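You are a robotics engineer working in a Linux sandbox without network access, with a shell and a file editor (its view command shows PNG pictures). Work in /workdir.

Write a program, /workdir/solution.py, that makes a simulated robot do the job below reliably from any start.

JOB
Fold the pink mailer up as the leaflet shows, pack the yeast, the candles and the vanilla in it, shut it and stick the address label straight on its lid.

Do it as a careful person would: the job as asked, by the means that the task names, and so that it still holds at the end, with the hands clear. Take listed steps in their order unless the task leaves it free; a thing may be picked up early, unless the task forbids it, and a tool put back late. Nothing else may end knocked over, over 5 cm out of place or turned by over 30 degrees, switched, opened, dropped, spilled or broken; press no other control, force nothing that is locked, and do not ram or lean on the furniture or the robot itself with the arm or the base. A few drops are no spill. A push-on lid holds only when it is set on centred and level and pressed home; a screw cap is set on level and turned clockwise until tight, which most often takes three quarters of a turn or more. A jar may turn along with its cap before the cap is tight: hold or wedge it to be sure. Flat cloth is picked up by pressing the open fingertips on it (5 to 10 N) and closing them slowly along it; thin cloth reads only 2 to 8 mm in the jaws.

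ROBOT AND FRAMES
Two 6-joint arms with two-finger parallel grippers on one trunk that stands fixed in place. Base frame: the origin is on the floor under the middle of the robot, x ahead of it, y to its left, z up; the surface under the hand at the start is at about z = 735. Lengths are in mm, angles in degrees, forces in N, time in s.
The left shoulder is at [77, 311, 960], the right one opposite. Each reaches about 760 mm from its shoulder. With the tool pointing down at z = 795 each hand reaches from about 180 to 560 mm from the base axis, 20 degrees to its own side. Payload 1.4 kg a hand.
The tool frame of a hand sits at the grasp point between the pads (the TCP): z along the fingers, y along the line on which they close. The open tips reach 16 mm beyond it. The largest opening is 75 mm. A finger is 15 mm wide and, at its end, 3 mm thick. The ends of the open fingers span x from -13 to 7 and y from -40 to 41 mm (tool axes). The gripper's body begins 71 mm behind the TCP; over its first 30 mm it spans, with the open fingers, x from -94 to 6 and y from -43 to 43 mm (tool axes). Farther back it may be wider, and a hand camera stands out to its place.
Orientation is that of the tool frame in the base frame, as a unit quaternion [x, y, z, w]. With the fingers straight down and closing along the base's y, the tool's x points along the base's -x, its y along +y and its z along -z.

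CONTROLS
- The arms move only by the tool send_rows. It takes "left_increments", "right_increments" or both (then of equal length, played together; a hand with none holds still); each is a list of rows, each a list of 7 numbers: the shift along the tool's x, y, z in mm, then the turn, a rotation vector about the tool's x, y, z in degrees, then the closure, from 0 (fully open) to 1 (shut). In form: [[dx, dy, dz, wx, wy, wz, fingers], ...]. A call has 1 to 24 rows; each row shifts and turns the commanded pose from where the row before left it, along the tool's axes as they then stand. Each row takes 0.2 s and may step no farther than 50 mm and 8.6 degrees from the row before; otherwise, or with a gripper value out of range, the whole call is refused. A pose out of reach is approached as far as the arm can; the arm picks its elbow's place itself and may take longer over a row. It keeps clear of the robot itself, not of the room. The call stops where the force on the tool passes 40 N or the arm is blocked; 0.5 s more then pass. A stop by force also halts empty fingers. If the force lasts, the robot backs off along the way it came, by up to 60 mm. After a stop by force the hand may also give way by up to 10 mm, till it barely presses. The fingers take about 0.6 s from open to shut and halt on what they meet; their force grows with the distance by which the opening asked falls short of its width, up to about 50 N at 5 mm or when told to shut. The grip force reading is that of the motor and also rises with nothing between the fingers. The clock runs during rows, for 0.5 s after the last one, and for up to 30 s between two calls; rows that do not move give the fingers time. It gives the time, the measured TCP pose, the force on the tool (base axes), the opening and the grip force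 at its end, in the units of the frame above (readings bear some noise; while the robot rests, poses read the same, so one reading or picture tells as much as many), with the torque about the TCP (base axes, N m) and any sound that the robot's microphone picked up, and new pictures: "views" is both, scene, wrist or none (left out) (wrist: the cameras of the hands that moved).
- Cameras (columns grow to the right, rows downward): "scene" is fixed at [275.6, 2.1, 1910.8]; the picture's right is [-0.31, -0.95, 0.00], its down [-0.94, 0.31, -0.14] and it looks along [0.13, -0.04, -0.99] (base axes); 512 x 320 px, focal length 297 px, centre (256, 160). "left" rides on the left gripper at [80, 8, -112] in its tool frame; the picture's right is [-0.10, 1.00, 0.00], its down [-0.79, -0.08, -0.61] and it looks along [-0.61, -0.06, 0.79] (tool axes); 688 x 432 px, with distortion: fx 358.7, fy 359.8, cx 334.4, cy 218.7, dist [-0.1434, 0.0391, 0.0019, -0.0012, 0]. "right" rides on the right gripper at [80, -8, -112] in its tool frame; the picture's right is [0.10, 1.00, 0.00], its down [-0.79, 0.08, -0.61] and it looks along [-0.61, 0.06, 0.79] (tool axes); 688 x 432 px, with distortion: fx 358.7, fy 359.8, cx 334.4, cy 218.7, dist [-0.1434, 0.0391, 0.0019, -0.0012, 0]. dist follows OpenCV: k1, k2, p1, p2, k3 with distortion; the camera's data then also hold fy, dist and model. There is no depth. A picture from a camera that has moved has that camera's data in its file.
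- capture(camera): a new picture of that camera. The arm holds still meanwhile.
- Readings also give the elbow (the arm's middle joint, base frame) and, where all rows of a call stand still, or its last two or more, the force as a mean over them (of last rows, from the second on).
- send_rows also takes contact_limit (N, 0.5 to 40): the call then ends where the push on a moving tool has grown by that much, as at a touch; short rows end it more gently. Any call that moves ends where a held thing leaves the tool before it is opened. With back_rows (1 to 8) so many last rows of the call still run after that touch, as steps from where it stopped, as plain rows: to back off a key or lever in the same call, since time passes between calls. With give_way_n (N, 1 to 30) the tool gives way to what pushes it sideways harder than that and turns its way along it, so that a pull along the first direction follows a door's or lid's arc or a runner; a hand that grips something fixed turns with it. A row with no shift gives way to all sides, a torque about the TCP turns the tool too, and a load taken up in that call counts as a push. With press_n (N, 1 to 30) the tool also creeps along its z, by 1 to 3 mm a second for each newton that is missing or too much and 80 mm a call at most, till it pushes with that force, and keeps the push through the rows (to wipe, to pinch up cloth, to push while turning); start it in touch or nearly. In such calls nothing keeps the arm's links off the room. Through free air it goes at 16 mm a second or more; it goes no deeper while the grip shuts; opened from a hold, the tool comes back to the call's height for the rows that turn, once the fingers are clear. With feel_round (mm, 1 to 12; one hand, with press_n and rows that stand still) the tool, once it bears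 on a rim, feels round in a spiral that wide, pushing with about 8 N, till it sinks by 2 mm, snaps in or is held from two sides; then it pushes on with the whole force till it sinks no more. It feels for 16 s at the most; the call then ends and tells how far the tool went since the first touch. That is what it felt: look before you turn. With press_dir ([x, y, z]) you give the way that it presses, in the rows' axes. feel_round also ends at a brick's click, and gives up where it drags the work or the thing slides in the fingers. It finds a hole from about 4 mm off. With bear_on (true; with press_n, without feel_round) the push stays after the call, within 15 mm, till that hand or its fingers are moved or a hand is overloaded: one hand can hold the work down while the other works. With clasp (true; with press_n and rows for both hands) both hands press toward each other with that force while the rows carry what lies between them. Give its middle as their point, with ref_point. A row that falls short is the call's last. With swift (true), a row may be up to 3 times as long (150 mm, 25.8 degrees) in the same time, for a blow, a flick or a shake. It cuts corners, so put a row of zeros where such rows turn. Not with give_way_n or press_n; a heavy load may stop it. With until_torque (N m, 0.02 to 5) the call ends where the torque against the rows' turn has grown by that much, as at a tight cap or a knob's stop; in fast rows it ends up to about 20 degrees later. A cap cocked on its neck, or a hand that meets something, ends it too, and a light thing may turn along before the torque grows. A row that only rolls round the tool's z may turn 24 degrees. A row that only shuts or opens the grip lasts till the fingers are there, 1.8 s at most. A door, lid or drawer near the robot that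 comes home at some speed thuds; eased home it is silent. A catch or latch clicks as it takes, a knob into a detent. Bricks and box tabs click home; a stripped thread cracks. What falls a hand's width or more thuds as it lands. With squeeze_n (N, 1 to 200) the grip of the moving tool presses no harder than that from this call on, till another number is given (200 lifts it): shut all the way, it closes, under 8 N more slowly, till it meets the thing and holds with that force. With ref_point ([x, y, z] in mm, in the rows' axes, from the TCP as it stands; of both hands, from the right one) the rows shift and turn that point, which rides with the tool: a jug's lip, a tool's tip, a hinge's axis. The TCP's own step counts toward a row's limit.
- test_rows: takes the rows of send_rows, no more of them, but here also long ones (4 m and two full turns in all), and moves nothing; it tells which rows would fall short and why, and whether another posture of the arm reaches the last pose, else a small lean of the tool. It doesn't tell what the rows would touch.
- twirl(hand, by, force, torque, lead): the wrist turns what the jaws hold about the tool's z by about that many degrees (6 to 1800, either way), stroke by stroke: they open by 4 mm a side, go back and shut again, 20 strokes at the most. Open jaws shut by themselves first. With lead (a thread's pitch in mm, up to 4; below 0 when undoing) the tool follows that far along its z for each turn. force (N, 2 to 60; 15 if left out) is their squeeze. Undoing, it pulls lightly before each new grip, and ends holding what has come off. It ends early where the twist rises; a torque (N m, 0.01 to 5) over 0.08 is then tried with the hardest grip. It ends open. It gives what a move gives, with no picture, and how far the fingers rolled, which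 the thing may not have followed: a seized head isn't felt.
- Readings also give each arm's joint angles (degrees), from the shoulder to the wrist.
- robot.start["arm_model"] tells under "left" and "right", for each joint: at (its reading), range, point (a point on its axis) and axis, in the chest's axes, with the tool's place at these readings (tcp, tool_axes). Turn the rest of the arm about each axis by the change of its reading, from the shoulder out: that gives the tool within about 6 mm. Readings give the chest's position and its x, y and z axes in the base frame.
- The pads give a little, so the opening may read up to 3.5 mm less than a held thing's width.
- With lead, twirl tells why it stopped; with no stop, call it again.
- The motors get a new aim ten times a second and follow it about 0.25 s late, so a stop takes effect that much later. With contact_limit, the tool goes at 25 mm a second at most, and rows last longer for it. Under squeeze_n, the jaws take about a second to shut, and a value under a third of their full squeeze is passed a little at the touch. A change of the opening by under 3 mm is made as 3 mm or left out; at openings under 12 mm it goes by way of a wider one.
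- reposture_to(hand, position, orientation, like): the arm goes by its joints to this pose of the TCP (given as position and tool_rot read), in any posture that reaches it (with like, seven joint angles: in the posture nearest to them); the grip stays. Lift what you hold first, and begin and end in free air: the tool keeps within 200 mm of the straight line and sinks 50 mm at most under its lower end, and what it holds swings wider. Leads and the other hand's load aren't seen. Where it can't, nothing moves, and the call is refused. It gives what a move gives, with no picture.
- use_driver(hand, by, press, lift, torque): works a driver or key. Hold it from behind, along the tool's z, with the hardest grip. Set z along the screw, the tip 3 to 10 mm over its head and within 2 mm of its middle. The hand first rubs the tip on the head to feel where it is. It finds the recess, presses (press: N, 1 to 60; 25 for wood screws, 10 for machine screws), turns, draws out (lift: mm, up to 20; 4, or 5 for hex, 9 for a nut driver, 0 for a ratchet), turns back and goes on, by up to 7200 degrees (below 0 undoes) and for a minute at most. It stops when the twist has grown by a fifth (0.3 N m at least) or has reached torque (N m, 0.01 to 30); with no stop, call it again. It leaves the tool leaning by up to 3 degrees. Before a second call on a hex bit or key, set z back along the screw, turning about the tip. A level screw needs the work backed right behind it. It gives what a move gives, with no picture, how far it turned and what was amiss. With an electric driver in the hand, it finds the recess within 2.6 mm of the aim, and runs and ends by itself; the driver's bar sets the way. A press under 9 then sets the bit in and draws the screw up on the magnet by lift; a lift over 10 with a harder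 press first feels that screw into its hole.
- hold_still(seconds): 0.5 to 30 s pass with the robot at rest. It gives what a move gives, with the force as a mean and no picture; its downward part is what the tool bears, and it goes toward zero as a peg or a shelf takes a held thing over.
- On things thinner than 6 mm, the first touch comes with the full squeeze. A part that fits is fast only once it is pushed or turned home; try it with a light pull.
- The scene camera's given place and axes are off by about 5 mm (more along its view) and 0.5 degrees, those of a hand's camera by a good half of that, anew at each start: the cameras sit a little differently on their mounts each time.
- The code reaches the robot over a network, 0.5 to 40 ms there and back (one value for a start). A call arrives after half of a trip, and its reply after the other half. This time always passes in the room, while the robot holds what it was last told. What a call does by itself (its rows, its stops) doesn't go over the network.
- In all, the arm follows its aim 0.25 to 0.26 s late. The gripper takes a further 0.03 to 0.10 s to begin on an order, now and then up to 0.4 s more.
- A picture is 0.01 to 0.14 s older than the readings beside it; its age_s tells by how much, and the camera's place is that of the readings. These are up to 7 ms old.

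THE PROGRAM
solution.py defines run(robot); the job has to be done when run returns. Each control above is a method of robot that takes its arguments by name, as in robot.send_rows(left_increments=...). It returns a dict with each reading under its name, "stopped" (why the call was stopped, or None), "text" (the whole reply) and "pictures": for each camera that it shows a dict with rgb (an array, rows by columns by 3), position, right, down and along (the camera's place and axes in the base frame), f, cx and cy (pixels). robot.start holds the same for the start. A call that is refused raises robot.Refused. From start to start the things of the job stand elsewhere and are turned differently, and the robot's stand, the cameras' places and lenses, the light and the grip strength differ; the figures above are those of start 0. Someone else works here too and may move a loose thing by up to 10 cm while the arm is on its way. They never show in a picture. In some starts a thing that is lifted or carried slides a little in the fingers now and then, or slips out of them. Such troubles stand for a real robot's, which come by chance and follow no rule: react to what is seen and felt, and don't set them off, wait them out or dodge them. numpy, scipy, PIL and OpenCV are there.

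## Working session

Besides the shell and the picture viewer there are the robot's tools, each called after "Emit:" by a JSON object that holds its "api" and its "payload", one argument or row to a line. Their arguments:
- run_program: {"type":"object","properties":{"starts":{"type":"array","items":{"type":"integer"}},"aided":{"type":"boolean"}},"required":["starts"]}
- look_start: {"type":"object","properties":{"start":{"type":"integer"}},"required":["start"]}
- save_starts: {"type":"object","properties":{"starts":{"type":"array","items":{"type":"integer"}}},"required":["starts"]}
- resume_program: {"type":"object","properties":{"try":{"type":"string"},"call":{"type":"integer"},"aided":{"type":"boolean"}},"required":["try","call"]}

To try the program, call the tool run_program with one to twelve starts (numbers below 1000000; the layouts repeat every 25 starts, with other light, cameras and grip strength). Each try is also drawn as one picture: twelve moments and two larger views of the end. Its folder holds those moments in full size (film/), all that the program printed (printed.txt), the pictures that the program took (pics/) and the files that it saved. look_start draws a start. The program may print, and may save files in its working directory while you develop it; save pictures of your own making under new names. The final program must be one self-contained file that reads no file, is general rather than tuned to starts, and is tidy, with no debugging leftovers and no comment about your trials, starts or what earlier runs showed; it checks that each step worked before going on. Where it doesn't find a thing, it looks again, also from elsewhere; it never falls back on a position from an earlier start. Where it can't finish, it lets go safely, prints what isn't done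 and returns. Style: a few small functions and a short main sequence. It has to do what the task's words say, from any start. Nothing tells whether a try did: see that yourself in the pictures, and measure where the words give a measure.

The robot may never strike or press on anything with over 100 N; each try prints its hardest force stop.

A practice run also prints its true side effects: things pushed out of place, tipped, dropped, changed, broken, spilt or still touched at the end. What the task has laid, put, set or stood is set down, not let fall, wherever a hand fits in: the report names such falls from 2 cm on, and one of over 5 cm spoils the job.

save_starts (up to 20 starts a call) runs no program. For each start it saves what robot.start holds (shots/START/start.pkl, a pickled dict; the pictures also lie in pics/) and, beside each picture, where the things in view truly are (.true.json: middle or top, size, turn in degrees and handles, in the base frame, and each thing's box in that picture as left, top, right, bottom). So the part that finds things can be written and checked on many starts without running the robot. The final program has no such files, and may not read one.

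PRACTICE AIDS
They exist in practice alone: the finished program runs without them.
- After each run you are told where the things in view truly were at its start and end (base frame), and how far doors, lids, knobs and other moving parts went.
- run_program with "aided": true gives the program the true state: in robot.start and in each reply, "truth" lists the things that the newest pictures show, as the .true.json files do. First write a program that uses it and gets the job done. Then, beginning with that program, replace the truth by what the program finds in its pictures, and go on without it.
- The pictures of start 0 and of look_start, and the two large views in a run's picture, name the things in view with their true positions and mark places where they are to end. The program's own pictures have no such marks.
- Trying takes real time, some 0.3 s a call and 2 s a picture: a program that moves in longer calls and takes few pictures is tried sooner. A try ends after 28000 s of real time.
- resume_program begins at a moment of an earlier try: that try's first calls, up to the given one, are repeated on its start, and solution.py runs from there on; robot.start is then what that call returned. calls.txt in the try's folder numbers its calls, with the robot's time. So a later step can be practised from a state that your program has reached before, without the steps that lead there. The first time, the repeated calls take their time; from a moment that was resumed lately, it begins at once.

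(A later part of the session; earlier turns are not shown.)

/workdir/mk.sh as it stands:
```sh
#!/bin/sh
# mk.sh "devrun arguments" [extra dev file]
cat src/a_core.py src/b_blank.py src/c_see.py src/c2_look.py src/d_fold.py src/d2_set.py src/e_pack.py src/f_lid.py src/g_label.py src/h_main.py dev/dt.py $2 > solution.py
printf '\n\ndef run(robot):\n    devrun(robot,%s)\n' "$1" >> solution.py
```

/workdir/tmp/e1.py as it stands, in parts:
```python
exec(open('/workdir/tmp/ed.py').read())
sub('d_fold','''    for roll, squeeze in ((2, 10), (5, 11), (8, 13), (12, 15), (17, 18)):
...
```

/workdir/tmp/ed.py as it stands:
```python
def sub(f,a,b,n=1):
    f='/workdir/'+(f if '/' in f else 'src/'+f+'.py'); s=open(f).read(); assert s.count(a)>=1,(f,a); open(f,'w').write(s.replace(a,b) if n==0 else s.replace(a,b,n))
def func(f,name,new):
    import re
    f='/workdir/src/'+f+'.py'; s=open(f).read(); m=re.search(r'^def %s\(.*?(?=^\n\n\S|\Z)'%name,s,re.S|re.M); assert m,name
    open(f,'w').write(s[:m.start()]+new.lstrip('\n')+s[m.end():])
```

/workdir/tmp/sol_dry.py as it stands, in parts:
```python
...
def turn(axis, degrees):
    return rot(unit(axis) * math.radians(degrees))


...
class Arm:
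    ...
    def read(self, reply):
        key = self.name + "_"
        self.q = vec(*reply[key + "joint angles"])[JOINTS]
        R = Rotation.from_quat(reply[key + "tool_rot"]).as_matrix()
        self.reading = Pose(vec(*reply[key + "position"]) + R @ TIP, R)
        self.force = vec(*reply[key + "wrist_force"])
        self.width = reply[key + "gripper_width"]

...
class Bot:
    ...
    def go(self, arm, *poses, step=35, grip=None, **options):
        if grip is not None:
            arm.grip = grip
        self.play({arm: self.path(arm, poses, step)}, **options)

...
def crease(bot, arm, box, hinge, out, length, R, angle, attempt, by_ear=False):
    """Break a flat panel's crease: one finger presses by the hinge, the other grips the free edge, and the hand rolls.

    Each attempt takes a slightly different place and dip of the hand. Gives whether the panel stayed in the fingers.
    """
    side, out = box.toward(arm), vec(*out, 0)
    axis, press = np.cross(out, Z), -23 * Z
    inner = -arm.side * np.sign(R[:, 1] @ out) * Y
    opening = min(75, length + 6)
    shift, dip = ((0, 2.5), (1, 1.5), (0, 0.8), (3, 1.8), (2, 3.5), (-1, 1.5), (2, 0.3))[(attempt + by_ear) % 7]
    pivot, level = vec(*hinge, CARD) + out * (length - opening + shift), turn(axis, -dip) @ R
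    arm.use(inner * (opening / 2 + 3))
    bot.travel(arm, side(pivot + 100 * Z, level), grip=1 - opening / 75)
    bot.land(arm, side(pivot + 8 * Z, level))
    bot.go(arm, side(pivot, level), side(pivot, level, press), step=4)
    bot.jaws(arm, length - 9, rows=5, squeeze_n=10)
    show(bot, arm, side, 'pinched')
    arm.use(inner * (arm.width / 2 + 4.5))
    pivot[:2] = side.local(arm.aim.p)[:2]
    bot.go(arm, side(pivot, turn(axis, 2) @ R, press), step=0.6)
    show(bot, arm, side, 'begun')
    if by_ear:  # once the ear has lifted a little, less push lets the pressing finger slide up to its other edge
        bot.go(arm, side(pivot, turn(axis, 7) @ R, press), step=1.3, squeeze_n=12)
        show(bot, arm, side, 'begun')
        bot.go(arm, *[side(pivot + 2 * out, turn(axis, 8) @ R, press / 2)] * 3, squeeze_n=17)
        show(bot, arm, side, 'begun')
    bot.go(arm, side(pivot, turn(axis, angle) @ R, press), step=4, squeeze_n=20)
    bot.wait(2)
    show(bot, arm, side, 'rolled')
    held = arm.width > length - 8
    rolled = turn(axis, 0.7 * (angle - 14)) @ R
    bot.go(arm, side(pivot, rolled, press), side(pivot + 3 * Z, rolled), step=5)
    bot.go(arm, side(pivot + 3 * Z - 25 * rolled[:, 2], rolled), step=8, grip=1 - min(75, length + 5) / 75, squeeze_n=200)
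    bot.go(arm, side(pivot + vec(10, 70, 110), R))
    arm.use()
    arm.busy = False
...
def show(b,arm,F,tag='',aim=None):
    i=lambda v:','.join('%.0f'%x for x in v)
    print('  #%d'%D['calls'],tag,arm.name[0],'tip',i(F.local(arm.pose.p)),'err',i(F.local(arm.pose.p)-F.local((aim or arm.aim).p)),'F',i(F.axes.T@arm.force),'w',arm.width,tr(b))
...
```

```bash
cd /workdir && cat src/b_blank.py src/c_see.py src/c2_look.py
```

```text
def mirrored(points):
    return points + [(x, -y) for x, y in points[::-1]]


def panel_table():
    """For each panel of the flat blank: its parent, a point of its crease, the way out from there and its outline."""
    panels = {
        "base": (None, (0, 0), (1, 0), mirrored([(-61.5, 98), (61.5, 98)])),
        "front": ("base", (-61.5, 0), (-1, 0), mirrored([(-130.5, 95), (-61.5, 95)])),
        "back": ("base", (61.5, 0), (1, 0), mirrored([(61.5, 95), (130.5, 95)])),
        "lid": ("back", (130.5, 0), (1, 0), mirrored([(130.5, 87.5), (248, 87.5)])),
        "flap": ("lid", (248, 0), (1, 0), mirrored([(248, 82.3), (290, 82.3), (304, 76.5), (310.5, 62)])),
    }
    ear = [(65, 95), (65, 152.5), (112, 152.5), (126, 127), (128, 95)]
    wing = [(130.5, 87.5), (138, 108.5), (147, 120), (156, 129), (183, 146.5), (221, 146.5), (241.5, 87.5)]
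    for side in (1, -1):
        for name, parent, outline in (
            ("front ear", "front", [(-x, y) for x, y in ear[::-1]]),
            ("back ear", "back", ear),
            ("wing", "lid", wing),
            ("outer", "base", [(-63, 98), (-63, 167), (63, 167), (63, 98)]),
            ("top", ("outer", side), [(-58.5, 167), (-58.5, 174), (58.5, 174), (58.5, 167)]),
            ("inner", ("top", side), [(-58.5, 174), (-55.5, 241), (55.5, 241), (58.5, 174)]),
        ):
            panels[name, side] = parent, (0, side * outline[0][1]), (0, side), [(x, side * y) for x, y in outline][::side]
    return panels


PANELS = panel_table()
FOLDS = list(PANELS)[1:]


def lift(folds, name):
    """The turn and shift that take a panel from where it lay flat to where these fold angles put it."""
    parent, hinge, out, _ = PANELS[name]
    if parent is None:
        return np.eye(3), np.zeros(3)
    R, t = lift(folds, parent)
    hinge, fold = vec(*hinge, CARD / 2), turn((out[1], -out[0], 0), folds.get(name, 0))
    return R @ fold, R @ (hinge - fold @ hinge) + t


@lru_cache(1)
def shadow(angles):
    """Points on the table under the edges of the panels, when the folds have these angles."""
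    points = []
    for name, (*_, outline) in PANELS.items():
        R, t = lift(dict(zip(FOLDS, angles)), name)
        points += [np.linspace(a, b, 8) @ R.T[:2] + t for a, b in zip(outline, outline[1:] + outline[:1])]
    return np.vstack(points) * (X + Y)


def corners(xs, ys, zs):
    return np.array([(x, y, z) for x in xs for y in ys for z in zs], float)


def hulls(arm):
    """Point clouds whose convex hulls cover an arm: its fingers, palm, camera, wrist and two long links."""
    p, R, _ = arm.pose
    gap = arm.width / 2
    hand_parts = [corners((-100, 8), (-49, 49), (-68, -100)), corners((-80, -8), (-36, 36), (-100, -260)), corners((0, 100), (-26, 26), (-112, -152))]
    for side in (1, -1):
        finger = np.vstack([corners((-11, 8), (gap - 4, gap + 7), (4,)), corners((-100, 8), (gap - 4, gap + 32), (-68,))])
        hand_parts.append(finger * vec(1, side, 1))
    joints, cube = arm.chain(arm.q + arm.cal[:6])[2] + arm.cal[6:9], corners(*[(-48, 48)] * 3)
    links = [np.vstack([a + cube, b + cube]) for a, b in zip(joints[1:5], joints[2:6])]
    return [p + (part - arm.point) @ R.T for part in hand_parts] + links


class View:
    """An undistorted picture: how much each pixel looks like each colour, and which pixels the arms leave free."""

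    def __init__(self, picture, arms, carrier=None):
        self.lens = np.array([[picture["f"], 0, picture["cx"]], [0, picture.get("fy", picture["f"]), picture["cy"]], [0, 0, 1]])
        rgb = cv2.undistort(np.asarray(picture["rgb"], np.float32), self.lens, vec(*picture.get("dist", [0] * 5)))
        r, g, b = cv2.split(cv2.GaussianBlur(rgb, (0, 0), 0.7))
        self.light = total = r + g + b + 60
        matt = np.minimum(total, 450)  # brightness beyond this is mostly glare, which has no colour
        rosy, warm, self.shade = (r + b - 2 * g) / matt, (r - b) / matt, np.log(total)
        self.tints = {
            "pink": np.minimum(rosy / 0.06 - 1, 2 - (g - b) / total / 0.03),
            "yellow": (warm - 0.165) / 0.1,
            "blue": (-0.012 - warm) / 0.05,
            "green": np.minimum(-0.085 - rosy, 0.24 - (r - b) / total) / 0.07,
            "white": (total / cv2.dilate(total, np.ones((81, 81))) - 0.66) / 0.25,
        }
        self.tints["pale"] = -self.tints["pink"]
        self.position, self.axes = picture["position"], np.stack([picture[k] for k in ("right", "down", "along")], 1)
        self.carrier = carrier
        if carrier:
            self.q, self.sag = carrier.q, carrier.sag(carrier.q, carrier.push)
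            self.rest = carrier.reading.p - carrier.chain(carrier.q)[0]
            self.mount(carrier.cal)
        parts = [part for arm in arms for part in hulls(arm) if ((part - self.position) @ self.axes[:, 2]).min() > 20]
        self.free = 1 - fill(total.shape, self.outlines(parts))

    def mount(self, cal):
        """Put a hand's camera where this calibration of its arm has it."""
        p, R, _ = self.carrier.true_pose(self.q, cal, self.sag)
        self.position = p + self.rest + R @ (self.carrier.mount[0] + cal[9:12])
        self.axes = R @ rot(np.radians(cal[12:15])) @ self.carrier.mount[1]

    def project(self, points):
        pixels = (points - self.position) @ self.axes
        return pixels[:, :2] / np.maximum(pixels[:, 2:], 20) * self.lens.diagonal()[:2] + self.lens[:2, 2]

    def outlines(self, faces):
        return [self.project(face) for face in faces]

    def evidence(self, colour):
        return np.clip(self.tints[colour], -1, 1) * self.free

    def from_above(self, image, corner, step, size):
        """The image laid on the level plane through corner, with x along its rows; also the map from pixels to it."""
        H = self.lens @ self.axes.T @ np.stack([step * X, step * Y, corner - self.position], 1)
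        return cv2.warpPerspective(image, H, (size, size), flags=cv2.INTER_LINEAR | cv2.WARP_INVERSE_MAP), np.linalg.inv(H)

    def edges(self, outlines, colour, reach):
        """Find the colour's edge near points of a silhouette: their weights on its corners, normals, edge pixels and count."""
        points, blends, normals, first = np.vstack(outlines), [], [], 0
        for outline in outlines:
            for i, j in zip(range(len(outline)), np.roll(range(len(outline)), -1)):
                (du, dv), length = outline[j] - outline[i], norm(outline[j] - outline[i])
                shares = np.arange(3, min(length, 2000) - 2, 3) / max(length, 1)
                blend = np.zeros((len(shares), len(points)))
                blend[:, first + i], blend[:, first + j] = 1 - shares, shares
                normal = vec(dv, -du) / max(length, 1)
                blends.append(blend)
                normals += [normal * np.sign(normal @ (outline[i] - outline.mean(0)))] * len(shares)
            first += len(outline)
        blends, normals = np.vstack(blends), np.reshape(normals, (-1, 2))

        def profile(image, offsets):
            u, v = ((blends @ points)[:, None] + normals[:, None] * offsets[:, None]).T
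            return map_coordinates(image, [v, u], order=1).T

        covered = profile(fill(self.free.shape, outlines), vec(2, 4)).max(1) > 0.1
        shown = ~covered & (profile(self.free, vec(-3, 0, 3)).min(1) > 0.9)
        blends, normals, offsets = blends[shown], normals[shown], np.arange(-reach - 3, reach + 3.1)
        tint, free = (np.lib.stride_tricks.sliding_window_view(profile(m, offsets), 7, 1) for m in (self.tints[colour], self.free))
        inner, outer = tint[..., :2].mean(2), tint[..., 5:].mean(2)
        drop = (tint[..., 2] - tint[..., 4]) * (inner > 0) * (outer < 0) * (free.min(2) > 0.9)
        best = np.arange(len(drop)), (drop * np.exp(-(offsets[3:-3] / reach) ** 2)).argmax(1)
        seen = drop[best] > 0.25
        filled = np.clip((tint[best] - outer[best][:, None]) / np.maximum(inner - outer, 0.1)[best][:, None], 0, 1)
        offset = offsets[best[1]] + filled.sum(1) - 0.5
        return blends[seen], normals[seen], (blends @ points + normals * offset[:, None])[seen], len(seen)


def paint(image, outline, value):
    cv2.fillConvexPoly(image, cv2.convexHull(np.int32(np.clip(outline, -5e3, 5e3) * 16)), value, shift=4)


def fill(shape, outlines):
    mask = np.zeros(shape, np.float32)
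    for outline in outlines:
        paint(mask, outline, 1)
    return mask


class Block:
    """A cuboid of one colour. Its state is x, y and the heading of its length."""

    def __init__(self, colour, length, width, bottom, top):
        self.colour, self.length, self.width, self.top, self.state = colour, length, width, top, np.zeros(3)
        points = corners((-length / 2, length / 2), (-width / 2, width / 2), (bottom, top))
        self.faces = points[np.array([(1, 3, 7, 5), (0, 1, 3, 2), (4, 5, 7, 6), (0, 1, 5, 4), (2, 3, 7, 6)])]

    @property
    def place(self):
        return Place(*self.state[:3])

    def outlines(self, view, state):
        return view.outlines(Place(*state).world(self.faces))

    def footprint(self, state):
        shares = np.linspace(-0.5, 0.5, 7)
        return Place(*state).world(corners(shares * self.length, shares * self.width, (0,)))


class HangingLabel(Block):
    """The label in the fingers. Its state tells where it would come to lie, and goes on with its low end's height, its slope and its twist."""

    def __init__(self):
        self.colour, self.top, self.state = "pale", 92, vec(0, 0, 0, 92, 51, 0)

    def outlines(self, view, state):
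        face = corners((0, -85), (-30, 30), (0,))[[0, 1, 3, 2]] @ (turn(X, state[5]) @ turn(Y, state[4])).T
        return view.outlines([Place(*state[:3]).world(face + (48, 0, state[3]))])


class Mailer(Block):
    """The mailer. Its state goes on with the angle of each fold."""

    def __init__(self):
        self.colour, self.top, self.state = "pink", CARD, np.zeros(3 + len(FOLDS))

    def __getitem__(self, name):
        return self.state[3 + FOLDS.index(name)]

    def __setitem__(self, name, angle):
        self.state[3 + FOLDS.index(name)] = angle

    def footprint(self, state):
        return Place(*state[:3]).world(shadow(tuple(self.state[3:])))

    def shown_faces(self, view, state):
        """The side of each panel that faces a camera."""
        place, folds, faces = Place(*state[:3]), dict(zip(FOLDS, state[3:])), []
        for name, panel in PANELS.items():
            R, t = lift(folds, name)
            shown = CARD * ((place.local(view.position) - t) @ R[:, 2] > 0)
            faces.append(place.world(np.array(panel[3]) @ R.T[:2] + shown * R[:, 2] + t))
        return faces

    def outlines(self, view, state):
        return view.outlines(self.shown_faces(view, state))

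    def mismatch(self, view):
        """How badly the present state explains a view: each panel should be pink, and of one shade."""
        labels, evidence = np.zeros(view.free.shape, np.uint8), view.evidence("pink")
        faces = sorted(self.shown_faces(view, self.state), key=lambda face: (face[:, 2].max() > TABLE + 12, -norm(face.mean(0) - view.position)))
        for label, outline in enumerate(view.outlines(faces), 1):
            paint(labels, outline, label)
        inside = (labels > 0) & (evidence > 0)
        means = np.bincount(labels[inside], view.shade[inside]) / np.maximum(np.bincount(labels[inside]), 1)
        return 3 * np.minimum(abs(view.shade[inside] - means[labels[inside]]), 0.5).sum() - evidence[labels > 0].sum()

    def scan(self, views, name, expected):
        """Set one fold to the angle that explains the views best: the expected one, or less."""
        angles, costs = np.arange(expected, -20 if name == "lid" else -2.5, -5), []
        for self[name] in angles:
            costs.append(sum(map(self.mismatch, views)) + 2 * abs(self[name] - expected))
        self[name] = angles[np.argmin(costs)]


def search(view, thing, near, reach, headings, step=3.0):
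    """Slide a thing's silhouette over the picture and put it where it matches best; gives that match, up to 1."""
    half = round((reach + 330) / step)
    corner = vec(*near, TABLE + thing.top) - half * step * (X + Y)
    evidence, to_plane = view.from_above(view.evidence(thing.colour), corner, step, 2 * half)
    best, span = -1, round(reach / step)
    for heading in headings:
        state = np.r_[near, heading, thing.state[3:]]
        body = fill(evidence.shape, [cv2.perspectiveTransform(o[None], to_plane)[0] for o in thing.outlines(view, state)])
        rim = cv2.dilate(body, cv2.getStructuringElement(cv2.MORPH_ELLIPSE, (9, 9))) - body
        u, v, w, h = cv2.boundingRect(np.uint8(body + rim))
        pattern = (body / body.sum() - rim / rim.sum())[v:v + h, u:u + w] / 2
        scores = cv2.matchTemplate(np.pad(evidence, span)[v:v + h + 2 * span, u:u + w + 2 * span], pattern, cv2.TM_CCORR)
        _, score, _, at = cv2.minMaxLoc(scores)
        if score > best:
            best, found = score, np.r_[near + (vec(*at) - span) * step, state[2:]]
    thing.state = found
    return best


def fit(scene, colour, start, spread, reaches, noise=1.0, extra=lambda x: []):
    """Adjust numbers, each expected within its spread, till the outlines that scene gives for them lie on the colour's edges.

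    Also gives the share of those outlines that do so in the end.
    """
    x, free = start.copy(), np.nonzero(spread)[0]
    for reach in reaches:
        edges = [view.edges(outlines, colour, reach) for view, outlines in scene(x)]

        def misses(x):
            gaps = [((blends @ np.vstack(outlines) - found) * normals).sum(1) for (_, outlines), (blends, normals, found, _) in zip(scene(x), edges)]
            return np.r_[np.concatenate(gaps) / noise, extra(x), (x - start)[free] / spread[free]]

        now, count = misses(x), sum(len(edge[0]) for edge in edges)
        J = np.stack([misses(x + 0.01 * e) - now for e in np.eye(len(x))[free]], 1) / 0.01
        step, weights = np.zeros(len(free)), np.ones(len(now))
        for _ in range(8):
            gaps = (now + J @ step)[:count] * noise
            weights[:count] = 1 / (1 + (gaps / max(0.7, reach / 5)) ** 2)
            step = -np.linalg.solve(J.T @ (J * weights[:, None]), J.T @ (now * weights))
        x[free] += step
    return x, (abs(gaps) < 2).sum() / max(30, sum(edge[3] for edge in edges))


def refine(thing, views, spread=(10, 10, 5), reaches=(10, 5, 3, 3)):
    """Fit a thing's silhouette to these views, all but the first of which may be a little askew; gives the share that agrees."""
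    n, shifts = len(spread), np.zeros(2 * len(views))

    def scene(x):
        return [(view, [outline + shift for outline in thing.outlines(view, x[:n])]) for view, shift in zip(views, x[n:].reshape(-1, 2))]

    x, share = fit(scene, thing.colour, np.r_[thing.state, shifts], np.r_[spread, 0, 0, shifts[2:] + 1], reaches)
    thing.state = x[:n]
    return share


SIGHT = unit((-0.37, 0, 0.93))  # a hand camera's line of sight just over the fingertips, in tool axes
FINGERTIPS = np.array([(4, 38.5, 0), (4, -38.5, 0)])  # the corners of the open tips that it sees, from TIP
POSTURES = [(180, -15, 0), (180, -29, 15), (180, -10, 45), (220, -25, 40), (255, 0, 40), (135, -20, 30),
            (90, 0, 35), (105, -10, 45), (90, -20, 20), (90, -40, 0), (90, 0, 5)]


def see(bot, arm=None):
    """A new view from the scene camera, or from this arm's."""
    name = arm.name if arm else "scene"
    return View(bot.robot.capture(camera=name)["pictures"][name], bot.arms, arm)


def see_from(bot, arm, target, R, distances):
    """A view of target from the first of these distances at which the open hand can take the axes R."""
    arm.use()
    for distance in distances:
        pose = Pose(target - R @ (arm.mount[0] + distance * SIGHT), R)
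        if pose.p[2] > target[2] + 60 and arm.reaches(pose):
            bot.travel(arm, pose, grip=0)
            bot.wait(0.5)
            return see(bot, arm)


def fingertip(view, point):
    """The pixel at which a dark fingertip ends, looked for near where this point should show."""
    u, v = np.int32(view.project(point[None])[0])
    window = cv2.resize(view.light[v - 22:v + 26, u - 24:u + 24], None, fx=4, fy=4, interpolation=cv2.INTER_CUBIC)
    dark, bright = np.percentile(window, 3), np.median(window[:40])
    parts = cv2.connectedComponents(np.uint8(window < (dark + bright) / 2))[1]
    if bright < dark + 120 or not parts[-1].any():
        return np.full(2, np.nan)
    rows, columns = np.nonzero(parts == np.bincount(parts[-1][parts[-1] > 0]).argmax())
    top = np.sort(rows)[min(12, len(rows) - 1)]
    return (vec(columns[rows < top + 12].mean(), top) + 0.5) / 4 - 0.5 + (u - 24, v - 22)


def adjust(arm, views, box):
    """Fit the arm's calibration to its views of the mailer and of its own fingertips; gives how well they then agree."""

    def tips(view, cal):
        p, R, _ = arm.true_pose(view.q, cal, view.sag)
        return p + view.rest + FINGERTIPS @ R.T

    def scene(cal):
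        for view in views:
            view.mount(cal)
        return [(view, box.outlines(view, box.state)) for view in views]

    def tips_off(cal):
        return np.nan_to_num(views[0].project(tips(views[0], cal)) - seen).ravel() / 0.7

    seen = np.ma.median(np.ma.masked_invalid([[fingertip(view, tip) for tip in tips(view, arm.cal)] for view in views]), 0).filled(np.nan)
    spread = np.repeat((3, 3, 15, 2.5, 0.3), 3)
    cal, share = fit(scene, "pink", np.zeros(15), spread, (60, 45, 30, 20, 12, 8, 8), 11, tips_off)
    if share > 0.6:
        arm.cal = cal
    return share


def calibrate(bot, box):
    """Learn where each hand truly is by looking at the flat blank with it from several sides."""
    for arm in bot.arms:
        for _ in range(3):
            before, side = box.state.copy(), Place(0, 0, 0, arm.side)
            target = np.maximum(box.place.world(50 * X), (430, -np.inf, 0))
            views = [see_from(bot, arm, target, side(Z, hand(*posture)).R, (290, 260, 330)) for posture in POSTURES]
            views = [view for view in views if view]
            withdraw(bot, arm)
            look(bot, box)
            if len(views) > 2 and norm(box.state - before) < 2 and adjust(arm, views, box) > 0.6:
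                break
        else:
            raise Failed(f"the {arm.name} hand's camera did not show the blank where expected")


def rise(bot, arm, height=170):
    """Take the load off a hand and lift it straight up."""
    p, R, _ = arm.aim
    arm.bias *= 0
    ups = [Pose(p + up * Z, R) for up in np.linspace(6, max(12, TABLE + height - p[2]), 4)]
    bot.go(arm, *ups[:1], *[pose for pose in ups if arm.solve(pose, arm.q_aim)[1] < 1][-1:])
    arm.busy = False


def let_go(bot, arm):
    """Unload a hand that is at work, open it, and draw it back along its fingers and then up."""
    for aside in (0, 12, 25):
        if arm.busy:
            arm.bias *= 0
            with tolerating():
                bot.go(arm, Pose(arm.pose.p + aside * vec(1, 0.5 * arm.side, 0), arm.aim.R))
            if arm.width > 1.5:
                bot.jaws(arm, min(75, arm.width + 25), squeeze_n=200)
            p, R, _ = arm.aim
            ways = [Pose(p - back * R[:, 2], R) for back in (65, 40, 15)]
            with tolerating():
                bot.go(arm, next(filter(arm.reaches, ways), Pose(p + 5 * Z, R)), step=15)
                arm.use()
                rise(bot, arm)


def withdraw(bot, arm):
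    """Take a raised hand out of the scene camera's sight of the table."""
    arm.use()
    bot.travel(arm, Pose(vec(200, arm.side * 490, TABLE + 240), DOWN), grip=0)


def lookout(bot, arm, box):
    """A view of the mailer from this hand's side."""
    side = box.place.toward(arm)
    return see_from(bot, arm, side.world((-10, 65, 25)), side(Z, hand(105, -10, 35)).R, (400, 370, 340, 310))


def locate(box, views, loose):
    """Fit the mailer to these views: first where it is expected, else wherever it has got to. Gives whether it was found."""
    expected, best = box.state.copy(), (0.5, None)
    for bent in (None, 1, 0.5, 0)[:4 if loose else 2]:
        box.state = expected.copy()
        if bent is not None:
            for name in loose[:1]:
                box[name] *= bent
            search(views[0], box, expected[:2], 130, expected[2] + np.arange(-48, 49, 4))
        for _ in range(2):
            for name in loose:
                box.scan(views, name, expected[3 + FOLDS.index(name)])
            slack = [6 if name in loose else len(views) * (box[name] != 0) for name in FOLDS]
            share = refine(box, views, np.r_[10, 10, 5, slack * (box.state[3:] < 80)])  # upright panels hardly show in the outline
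        if share > best[0] + 0.03:
            best = share, box.state
        if share > 0.75:
            break
    box.state = expected if best[1] is None else best[1]
    return best[1] is not None


def look(bot, box, loose=()):
    """Find the mailer anew: with the scene camera and, unless it is flat, from both lookouts. The loose folds may stand at any angle."""
    raised = bool(loose) or box["front"] > 45
    for with_hands in (raised, not raised):
        views = [lookout(bot, arm, box) if with_hands else withdraw(bot, arm) for arm in bot.arms]
        if locate(box, [see(bot), *filter(None, views)], loose):
            return
    raise Failed("the mailer is not to be seen as it should be")
```

```bash
cd /workdir && cat src/d2_set.py src/e_pack.py src/f_lid.py src/g_label.py
```

```text
class Table:
    """What lies on the table, and the place at which the mailer is folded."""

    def __init__(self):
        self.box = Mailer()
        self.cartons = {"yeast": Block("yellow", 75, 50, 0, 20), "candles": Block("blue", 85, 42, 0, 18), "vanilla": Block("green", 66, 46, 0, 18)}
        self.label, self.feeder = Block("white", 85, 60, 75, 75), Block(None, 118, 120, 0, 75)
        self.edge, self.station = 0.0, np.zeros(3)

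    def gap(self, thing, state):
        """How near a thing in this state would come to the others."""
        others = [other.footprint(other.state) for other in (self.box, self.feeder, *self.cartons.values()) if other is not thing]
        return cdist(thing.footprint(state), np.vstack(others)).min()


def front_edge(view):
    """The x at which the bright table top begins."""
    light, bare = (view.from_above(image, vec(100, -550, TABLE), 4, 240)[0][:, :80] for image in (view.light, view.free * (view.tints["pink"] < 0)))
    return 108 + 4 * ((light[:, 4:] - light[:, :-4]) * bare[:, 4:] * bare[:, :-4]).sum(0).argmax()


def spot(view, thing, near, reach, headings, spread=(10, 10, 5)):
    """Whether a small thing shows within reach of near; if so its state is set."""
    before = thing.state
    if view and search(view, thing, near, reach, headings) + refine(thing, [view], spread, (5, 5, 3, 3)) > 1.05:
        return True
    thing.state = before
    return False


def find(bot, table, thing):
    """Look for a carton or the label: with the scene camera, then with that of the hand on its side."""
    arm, y, headings = (bot.right, -450, range(-70, 71, 10)) if thing is table.label else (bot.left, 220, range(-90, 90, 10))
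    withdraw(bot, arm)
    if spot(see(bot), thing, vec(table.edge + 290, y), 280, headings):
        return
    for y in (400, 200, 560, 0):
        target = vec(table.edge + 250, arm.side * y, TABLE)
        if spot(see_from(bot, arm, target, hand(180, -15, 0), (400, 360)), thing, target[:2], 230, headings):
            return
    raise Failed(f"nothing {thing.colour} is to be seen")


def survey(bot, table):
    """Find everything, and choose a place for the folding that is clear of the feeder."""
    for arm in bot.arms:
        withdraw(bot, arm)
    view = see(bot)
    table.edge = front_edge(view)
    search(view, table.box, vec(420, -50), 330, range(-180, 180, 6))
    look(bot, table.box)
    calibrate(bot, table.box)
    for thing in (*table.cartons.values(), table.label):
        find(bot, table, thing)
    table.feeder.state = np.r_[table.label.place.world(40 * X)[:2], table.label.state[2]]
    x = np.clip(bot.origin[0] + 372, table.edge + 72, table.edge + 160)
    table.station = vec(x, np.clip(table.feeder.footprint(table.feeder.state)[:, 1].max() + 350, *(bot.origin[1] + vec(-42, 25))), 0)


def route(bot, table):
    """States through which the blank gets to its station, keeping clear of other things, the table's back and the trunk."""
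    box, start, shares = table.box, table.box.state[:3], np.linspace(0, 1, 13)[:, None]
    short = wrap(table.station[2] - start[2])

    def gaps(state):
        xs = box.footprint(state)[:, 0]
        return table.gap(box, state), table.edge + 495 - xs.max(), xs.min() - 130, xs.mean() - table.edge, state[0] - bot.origin[0] - 315

    def cost(path):
        return (np.maximum(wanted - [*map(gaps, path)], 0) ** 2).sum() + 3 * abs(np.diff(path, axis=0)).sum()

    wanted = np.minimum(30, gaps(table.station))
    return min((start + shares * np.r_[table.station[:2] - start[:2], swing] + np.sin(np.pi * shares) * bend
                for swing in (short, short - math.copysign(360, short)) for bend in corners((0, -50, 50), (0, -50, 50), (0,))), key=cost)


def slide(bot, arms, path):
    """Move hands that press on a thing so that it goes along path, then ease their sideways push."""
    spots = {arm: Place(*path[0]).local(arm.pose.p) for arm in arms}
    ways = {arm: np.zeros(3) for arm in arms}
    for i in range(1, len(path) + 7):
        targets, state = {}, path[min(i, len(path) - 1)]
        for arm in arms:
            p, R, f = arm.aim
            to = np.r_[Place(*state).world(spots[arm])[:2], p[2]]
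            if i < len(path):
                ways[arm] = (to - p) / max(8, norm(to - p))
            targets[arm] = Pose(to, R, f[2] * (Z - 0.4 * ways[arm]))
        if i >= len(path) and all(norm(targets[arm].p - arm.pose.p) < 3 for arm in arms):
            break
        rows = max(len(between(arm.aim, targets[arm], 12, 6)) for arm in arms)
        bot.play({arm: between(arm.aim, targets[arm], 12, 6, rows) for arm in arms})
        for arm in arms:
            arm.sync()
        show(bot, arms[-1], Place(0, 0, 0), 'slide', targets[arms[-1]])
    for arm in arms:
        arm.bias *= 0
    bot.play({arm: [Pose(*arm.aim[:2], arm.push * Z)] * 2 for arm in arms})


def drag(bot, table, thing, spots, path, force):
    """Press on these spots of a thing, each with its own hand, and slide it along path as far as that goes."""

    def works(arm, pose):
        camera = table.feeder.place.local(pose.p + pose.R @ CAMERA)
        return arm.reaches(pose) + 5 * (camera[2] > 105 or abs(camera[:2]).max() > 100)

    with tolerating():
        for arm, spot in spots.items():
            arm.use()
            side, points = Place(0, 0, 0, arm.side), [Place(*state).world(spot + up * Z) for state in path for up in (0, 55)]
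            postures = [hand(*posture) for posture in ((90, 0, 35), (90, 0, 12), (120, 0, 15), (150, -10, 15), (150, -35, 25), (110, -30, 40))]
            R = max(postures, key=lambda R: sum(works(arm, Pose(p, side(Z, R).R)) for p in points))
            hold(bot, arm, side, side.local(points[0]), R, force, height=55)
        slide(bot, list(spots), path)
        thing.state[:3] = path[-1]
    for arm in spots:
        rise(bot, arm, 90)
        withdraw(bot, arm)


def at_station(table, slack=1):
    off = table.box.state[:3] - table.station
    return (abs(vec(*off[:2], wrap(off[2]))) < slack * vec(7, 10, 2.5)).all()


def bring_to_station(bot, table, slack=1):
    """Drag the flat blank or the shut box with both hands till it lies at its station."""
    box = table.box
    for attempt in range(10):
        look(bot, box)
        if at_station(table, slack + attempt / 10):
            box.state[2] = wrap(box.state[2])
            return
        path = route(bot, table)
        path = path[abs(path[:, 2] - path[0, 2]) < 52]
        span = norm(path[-1, :2] - path[0, :2]) + 2 * abs(path[-1, 2] - path[0, 2])
        path = path[np.unique(np.linspace(0, len(path) - 1, int(span / 30) + 2).round().astype(int))]
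        size = vec(40, 70, 70) if box["lid"] > 80 else vec(108, 135, CARD)
        across = turn(Z, -(path[0, 2] + path[-1, 2]) / 2) @ Y
        drag(bot, table, box, {arm: (arm.side * across + Z) * size for arm in bot.arms}, path, 8)
    raise Failed("the mailer could not be brought to its working place")


LEANS = (35, 20, 5, -10)  # of the hand on a carton; only with the first does it clear the upright lid


def grasp(place, lean):
    """The hand's pose on a carton that lies at place."""
    return place((-5 * lean / 35, 0, 7), hand(180, -lean, 0))


def can_come_at(arm, place, lean):
    p, R, _ = grasp(place, lean)
    return all(arm.reaches(Pose(p + offset, R)) for offset in (0 * Z, 50 * Z, -85 * R[:, 2]))


def way_to_take(arm, carton):
    """The greatest lean with which the hand can come at the carton; its heading is turned to suit."""
    for lean in LEANS:
        for heading in wrap(carton.state[2], 180) + vec(0, 180):
            if can_come_at(arm, Place(*carton.state[:2], heading), lean):
                carton.state[2] = heading
                return lean


def take(bot, arm, carton, lean):
    """Look at a carton from close by, grip it gently across its width and lift it; gives whether that worked."""
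    before = carton.state
    postures = [grasp(carton.place, other).R for other in sorted(LEANS, key=lambda other: abs(other - lean))]
    view = first(see_from(bot, arm, carton.place.world(10 * Z), R, (260, 235)) for R in postures + [hand(180, -29, 0), DOWN])
    if not spot(view, carton, before[:2], 30, before[2] + np.arange(-20, 21, 10)):
        return False
    cart(bot, carton, 'seen')
    pose = grasp(carton.place, lean)
    arm.grip = 1 - (carton.width + 18) / 75
    bot.land(arm, pose, 32 * Z)
    bot.jaws(arm, 0, rows=6, squeeze_n=8)
    bot.go(arm, Pose(pose.p + 12 * Z, pose.R), step=6)
    cart(bot, carton, 'lifted')
    if holds(arm, carton):
        bot.go(arm, Pose(pose.p + 36 * Z, pose.R), step=12)
    return holds(arm, carton)


def holds(arm, carton):
    return abs(arm.width + 1 - carton.width) < 5


def put(bot, arm, carton, pose, back):
    """Set the carton down, coming from pose + back, and leave the same way; gives whether it was still in the hand."""
    for away in (back, 10 * unit(back)):
        bot.go(arm, Pose(pose.p + away, pose.R), step=20)
        arm.sync()
    bot.go(arm, pose, step=4)
    held = holds(arm, carton)
    bot.jaws(arm, carton.width + 5, squeeze_n=200)
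    bot.go(arm, Pose(pose.p + 20 * unit(back), pose.R), step=8)
    bot.go(arm, Pose(pose.p + back, pose.R))
    cart(bot, carton, 'put')
    return held


def relook(bot, table, carton):
    """Leave a carton that was missed or lost, and find it anew."""
    bot.jaws(bot.left, carton.width + 12, squeeze_n=200)
    rise(bot, bot.left, 130)
    find(bot, table, carton)


def draw_nearer(bot, table, carton):
    """Slide a carton that is too far off to be gripped toward the left hand's side, by a fingertip on its top."""
    toward = vec(*unit(vec(400, 280) - carton.state[:2]), 0)
    paths = [carton.state + np.outer((0, 25, 50, 75), turn(Z, off) @ toward) for off in (0, 25, -25, 50, -50)]
    path = max(paths, key=lambda path: min(20, *(table.gap(carton, state) for state in path[1:])))
    drag(bot, table, carton, {bot.left: carton.top * Z}, path, 5)
    find(bot, table, carton)


def free_spot(arm, table, carton, lean):
    """Where beside the folding place a hand with this lean can put a carton, to take it next with as much lean as may be."""
    spots = corners(table.edge + np.arange(65, 430, 10), table.station[1] + vec(325, 350, 375, 400), (0,))
    spots = [state for state in sorted(spots, key=lambda state: state[0] + 3 * state[1]) if table.gap(carton, state) > 24]
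    for next_lean in LEANS[:max(1, LEANS.index(lean))]:
        for state in spots:
            if can_come_at(arm, Place(*state - 15 * X), next_lean) and can_come_at(arm, Place(*state), lean):
                return state
    raise Failed(f"there is no room to move the {carton.colour} carton aside")


def set_aside(bot, table, carton):
    """See to it that a carton lies beside the folding place, in a way that lets the fully leaning hand take it."""
    arm = bot.left
    for _ in range(8):
        lean = way_to_take(arm, carton)
        clear = min(carton.footprint(carton.state)[:, 1].min() - 290, carton.place.world(-190 * X)[1] - 215) > table.station[1]
        if lean == LEANS[0] and clear:
            return
        if lean is None:
            draw_nearer(bot, table, carton)
            continue
        goal = free_spot(arm, table, carton, lean)
        print('move', carton.colour, carton.state, lean, goal)
        pose = grasp(Place(*goal), lean)
        with tolerating():
            if take(bot, arm, carton, lean):
                bot.travel(arm, Pose(pose.p + 36 * Z, pose.R))
                if holds(arm, carton) and put(bot, arm, carton, pose, 36 * Z):
                    carton.state = goal
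                    rise(bot, arm, 100)
                    continue
        relook(bot, table, carton)
    raise Failed(f"the {carton.colour} carton could not be moved aside")


def clear_station(bot, table):
    for carton in sorted(table.cartons.values(), key=lambda carton: -carton.state[1]):
        set_aside(bot, table, carton)
    withdraw(bot, bot.left)


def bring_in(bot, arm, box, carton, y, tilt):
    """Set the held carton down in the box at y, the hand leaning away from the side wall by tilt; gives whether it got there."""
    lean, edge = turn(X, tilt), np.sign(tilt) * carton.width / 2 * Y
    pose = box(vec(-1, y, CARD) - edge + lean @ (edge + 7 * Z), lean @ hand(180, -35, 0))
    back = 100 * box.axes @ lean @ Z
    low, high = (box((3, 215, z), hand(180, -35, 0)) for z in (45, 110))
    with tolerating():
        bot.travel(arm, low)
        if not holds(arm, carton):
            return False
        bot.go(arm, high, Pose(pose.p + back, pose.R), step=25)
        arrived = holds(arm, carton) and put(bot, arm, carton, pose, back)
        bot.go(arm, high)
        return arrived
    if holds(arm, carton):
        rise(bot, arm, 110)
        bot.go(arm, high, low, step=25)
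        home = grasp(carton.place, 35)
        bot.travel(arm, Pose(home.p + 36 * Z, home.R))
        put(bot, arm, carton, home, 36 * Z)
    return False


def stow(bot, table, carton, y, tilt):
    arm, box = bot.left, table.box
    for _ in range(5):
        if way_to_take(arm, carton) != LEANS[0]:
            set_aside(bot, table, carton)
        with tolerating():
            if take(bot, arm, carton, 35) and bring_in(bot, arm, box.place, carton, y, tilt):
                return
        relook(bot, table, carton)
        look(bot, box)
        if (abs(box.place.local(carton.place.origin))[:2] < (55, 88)).all():
            return
    raise Failed(f"the {carton.colour} carton could not be put into the box")


def pack(bot, table):
    for name, y, tilt in (("yeast", 57, 23), ("candles", -54, -23), ("vanilla", -1.5, 0)):
        stow(bot, table, table.cartons[name], y, tilt)
    rise(bot, bot.left)
    look(bot, table.box)


UPRIGHT = {"back": 90}


def bend_flap(bot, arm, box):
    """Grip the tuck flap by its corner and turn it forward while the lid leans back."""
    side = box.toward(arm)

    def at(flap, lid, out=0, pull=0):
        R, t = lift({**UPRIGHT, "lid": lid, "flap": flap}, "flap")
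        along = turn(Z, 245) @ X
        return side(R @ (vec(286, 58, CARD / 2) - out * along) + t, R @ frame(along, -X), pull * turn(Y, -lid) @ X)

    arm.use()
    bot.travel(arm, at(0, 0, 70), grip=0.2)
    bot.land(arm, at(0, 0), at(0, 0, 25).p - at(0, 0).p)
    bot.jaws(arm, 0, rows=6, squeeze_n=25)
    show(bot, arm, side, 'gripped')
    for flap in (30, 60, 90, 110, 122):
        bot.follow(arm, at(flap, -0.36 * flap, pull=3))
        show(bot, arm, side, 'flap %d' % flap)
    bot.wait(3)
    arm.bias *= 0
    bot.go(arm, at(96, -24), step=8)
    bot.jaws(arm, 30, squeeze_n=200)
    bot.go(arm, at(96, -24, 60), step=15)
    show(bot, arm, side, 'flap left')
    bot.go(arm, Pose(arm.aim.p + 90 * side.axes[:, 1], arm.aim.R))
    rise(bot, arm)


def fold_wing(bot, arm, box):
    """Push a wing round with one finger, then squeeze it toward the lid."""
    side = box.toward(arm)
    folds = {**UPRIGHT, "lid": -9}
    lid, t = lift(folds, "lid")

    def at(angle, opening, push=0, out=0):
        R, t = lift({**folds, ("wing", 1): angle}, ("wing", 1))
        tool = hand(258, np.interp(angle, (0, 110), (-8, 5)), 44)
        across = tool[:, 1] * np.sign(tool[0, 1])
        return side(R @ vec(178, 130 + out, -3) + t + across * opening / 2, tool, push * R[:, 2])

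    arm.use()
    bot.travel(arm, at(-22, 62, out=60), grip=1 - 62 / 75)
    arm.sync()
    for angle, push in ((-22, 0), (0, 1), (25, 3), (50, 3), (75, 3), (95, 3), (115, 3), (135, 3)):
        bot.follow(arm, at(angle, 62, push))
        show(bot, arm, side, 'wing %d' % angle, at(angle, 62, push))
    shut = side(lid @ vec(178, 40, 8) + t, hand(261, 6, 44))
    arm.bias *= 0.5
    bot.go(arm, shut, step=5, grip=1 - 22.5 / 75, squeeze_n=25)
    bot.wait(3)
    show(bot, arm, side, 'pinched')
    arm.bias *= 0
    bot.go(arm, Pose(shut.p + 22 * side.axes[:, 1], shut.R), step=8, grip=1 - 30 / 75)  # any wider, and the wing would wedge between the jaws
    show(bot, arm, side, 'eased')
    bot.go(arm, at(100, 44), step=8, grip=1 - 44 / 75, squeeze_n=200)
    show(bot, arm, side, 'opened')
    bot.go(arm, Pose(arm.aim.p + side.axes @ vec(0, 85, 20), arm.aim.R), step=15)
    show(bot, arm, side, 'wing left')
    rise(bot, arm)


def shut_lid(bot, arm, box, start):
    """Straddle the lid's front edge, so that one finger tucks the flap in while the other brings the lid down."""
    side = box.toward(arm)

    def move(lid, tip, finger, opening, push):
        tool = turn(Y, np.interp(lid, (-15, 5, 25, 64, 72, 90), (14, 20, 0, -28, -12, -8))) @ hand(90, 0, np.interp(lid, (5, 45, 64), (65, 45, 36)))
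        across = tool[:, 1] * np.sign(tool[0, 1])
        if opening is None:
            R, t = lift({**UPRIGHT, "lid": lid}, "lid")
            opening = (t - tip) @ R[:, 2] / (across @ R[:, 2])
        return side(tip - finger * across * opening / 2, tool, push), 1 - opening / 75

    def on_flap(lid, flap, opening=None):
        R, t = lift({**UPRIGHT, "lid": lid, "flap": flap}, "flap")
        push = (flap - 60) / 18 * R[:, 2] if opening else vec(np.interp(lid, (10, 45), (-1, 0)), 0, np.interp(lid, (20, 64), (-3, -2.5)))
        return move(lid, R @ vec(289, 25, 0) + t, -1, opening, push)

    def on_lid(lid, opening, push):
        R, t = lift({**UPRIGHT, "lid": lid}, "lid")
        return move(lid, R @ vec(208, 25, 0) + t, 1, opening, push * R[:, 2])

    def follow(*steps):
        for pose, grip in steps:
            bot.go(arm, pose, step=6, grip=grip, squeeze_n=15)
            show(bot, arm, side, 'w %.0f' % (75 - 75 * grip), pose)
            if not -11 < (pose.p - arm.pose.p) @ pose.f / max(0.1, norm(pose.f)) < 14:
                raise Failed("the lid did not follow the fingers")
            arm.sync(side.axes[:, 1])

    if start < 62:
        caging = ((0, 60, 70), (10, 76, 60), (17, 90, 53), (21, 102, 44))
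        steps = [on_flap(min(start + give, max(start, 45)), flap, opening) for give, flap, opening in caging]
        steps += [on_flap(lid, np.interp(lid, (22, 55), (108, 117))) for lid in (22, 34, 45, 55, 64) if lid > min(start + 24, 50)]
        steps += [on_lid(70, 62, 3), on_lid(78, 75, 4), on_lid(86, 75, 5)]
    else:  # the flap is in already
        steps = [on_lid(start - 3, 75, 0), on_lid((start + 86) / 2, 75, 4), on_lid(86, 75, 5)]
    arm.use((4, 0, 0))
    (p, R, _), grip = steps[0]
    bot.travel(arm, Pose(p + side.axes @ vec(0, 80, max(30, TABLE + 190 - p[2])), R), grip)
    bot.go(arm, Pose(p + 25 * Z, R))
    arm.sync()
    follow(*steps)
    for push in (8, 16):
        bot.go(arm, on_lid(92, 75, push)[0], step=4)
        show(bot, arm, side, 'push %d' % push)
    bot.wait(5)
    rise(bot, arm)
    show(bot, arm, side, 'left')


DABBING = hand(170, -5, 35)


def pinch_axes(arm, label):
    """The hand's axes for taking the label, and for laying it: fingers along it, as little steeper or askew as the arm needs."""

    def axes(lean, skew):
        return hand(90, lean, 0) @ turn(Y, skew)

    choices = [(lean, skew) for skew in (0, 8, -8, 16, -16) for lean in (-45, -40, -35)]
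    lean, skew = max(choices, key=lambda choice: min(7, *(arm.room(label((-55, 0, z), axes(*choice))) for z in (75, 130))))
    return axes(lean, skew), axes(-45, skew)


def peeled(place, R, length, height):
    """The hand's pose when that much of the label hangs free between the fingertips and a surface."""
    return place((-28 + 0.29 * length, 0, height + 0.71 * length), R)


def take_label(bot, arm, label, R):
    """Pinch the label's free end and peel it off the feeder."""
    arm.use()
    bot.travel(arm, label((-55, 0, 130), R), grip=1 - 32 / 75)
    bot.go(arm, label((-55, 0, 75), R))
    arm.sync()
    bot.follow(arm, *[peeled(label, R, 0, 75)] * 2)
    lab(bot, arm, label, 'at')
    bot.jaws(arm, 0, rows=6, squeeze_n=30)
    lab(bot, arm, label, 'shut')
    bot.go(arm, peeled(label, R, 50, 75), step=5)
    lab(bot, arm, label, 'peel')
    bot.go(arm, peeled(label, R, 110, 75), step=5)
    lab(bot, arm, label, 'peeled')


def label_state(box):
    """Where the leaflet shows the label on the lid."""
    return np.r_[box.place.world(-21 * Y)[:2], box.state[2]]


def aim_label(bot, arm, helper, box, R):
    """Shift and turn the label over the lid till the helper's camera shows it square over its place; gives the hand's frame for it."""
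    aim = label_state(box)
    for _ in range(3):
        bot.follow(arm, *[peeled(Place(*aim), R, 105, 72)] * 2)
        lab(bot, arm, Place(*label_state(box)), 'over')
        postures = (hand(255, 0, 40), hand(235, 0, 35), hand(205, -10, 25))
        view = first(see_from(bot, helper, Place(*aim).world((25, 0, 100)), posture, (300, 280)) for posture in postures)
        if not (view and locate(box, [view], ())):
            break
        label, wanted = HangingLabel(), label_state(box)
        if not spot(view, label, wanted[:2], 25, wanted[2] + vec(-8, 0, 8), (10, 10, 8, 3, 3, 5)):
            break
        off = np.clip(wanted - label.state[:3], -10, 10)
        print('hanging', off, label.state[3:])
        aim += off
        if norm(off / (3, 3, 1)) < 1.5:
            break
    keep(bot, 'held', box)
    return Place(*aim)


def stick_label(bot, arm, helper, aim, spot, R):
    """Lay the label on the lid from its far end, have the helper pin it there, and draw the fingers off it."""
    bot.follow(arm, peeled(aim, R, 100, 72), peeled(aim, R, 82, 72))
    bot.go(arm, peeled(aim, R, 18, 72), step=5)
    lab(bot, arm, spot, 'laid')
    helper.use()
    bot.travel(helper, spot((28, 0, 150), DABBING), grip=1)
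    bot.land(helper, spot((28, 0, 90), DABBING))
    bot.go(helper, spot((28, 0, 72), DABBING), spot((28, 0, 72), DABBING, -8 * Z), step=5)
    lab(bot, helper, spot, 'pinned')
    bot.jaws(arm, 20, squeeze_n=200)
    p, R, _ = arm.aim
    bot.go(arm, Pose(p + spot.axes @ vec(-50, 0, 15), R), step=5)
    rise(bot, arm)
    lab(bot, arm, spot, 'off')


def dab(bot, arm, spot):
    """Press the label down along its length with closed fingers."""
    R = DABBING
    arm.bias *= 0
    for x in (36, 18, 7, -4, -15, -26, -37):
        top = vec(x, 0, 72)
        bot.go(arm, Pose(arm.pose.p + 8 * Z, arm.aim.R), spot(top + 8 * Z, R), spot(top, R), spot(top, R, -9 * Z), step=5)
    rise(bot, arm)
    lab(bot, arm, spot, 'dabbed')
```

```bash
cd /workdir && cp -r src src_094 && python3 - <<'E'
exec(open('tmp/ed.py').read())
sub('d_fold','''    if by_ear:  # once the ear has lifted a little, less push lets the pressing finger slide up to its other edge
        bot.go(arm, side(pivot, turn(axis, 7) @ R, press), step=1.3, squeeze_n=12)
        show(bot, arm, side, 'begun')
        bot.go(arm, *[side(pivot + 2 * out, turn(axis, 8) @ R, press / 2)] * 3, squeeze_n=17)
        show(bot, arm, side, 'begun')
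    bot.go(arm, side(pivot, turn(axis, angle) @ R, press), step=4, squeeze_n=20)
''','''    if by_ear:
        for part, squeeze in ((7, 12), (14, 13), (22, 14), (32, 14), (42, 14)):
            bot.go(arm, side(pivot, turn(axis, part) @ R, press), step=2, squeeze_n=squeeze)
            show(bot, arm, side, 'begun')
    bot.go(arm, side(pivot, turn(axis, angle) @ R, press), step=4, squeeze_n=14 if by_ear else 20)
''')
sub('d_fold','[(attempt + by_ear) % 7]','[attempt % 7]')
E
sh mk.sh "truth=False,stop='push the blank on'"; cat dev/cr.py
```

```text
import sys,glob,re
for d in sorted(glob.glob('/workdir/runs/%s_*'%sys.argv[1])):
    step=None; cur=[]; out=[]
    for l in open(d+'/log.txt'):
        if l.startswith('=='): step=l[3:].split('  ')[0]
        if step not in sys.argv[2:]: continue
        m=re.search(r'(pinched|begun|rolled) (.) tip (\S+) err (\S+) F (\S+) w (\S+)',l)
        if m:
            a=re.search(r' %s=(\S+)'%{'lift the lid':'B','crease the front wall':'F','crease the left wall':'Li','crease the right wall':'Ri'}[step],l)
            if m[1]=='pinched': cur=[m[2],'e'+m[4],'F'+m[5].split(',')[2]]; out.append(cur)
            cur.append('%.0f/%s'%(float(m[6]),a[1] if a else 0))
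    print(d[-2:],' | '.join(' '.join(c) for c in out))
```

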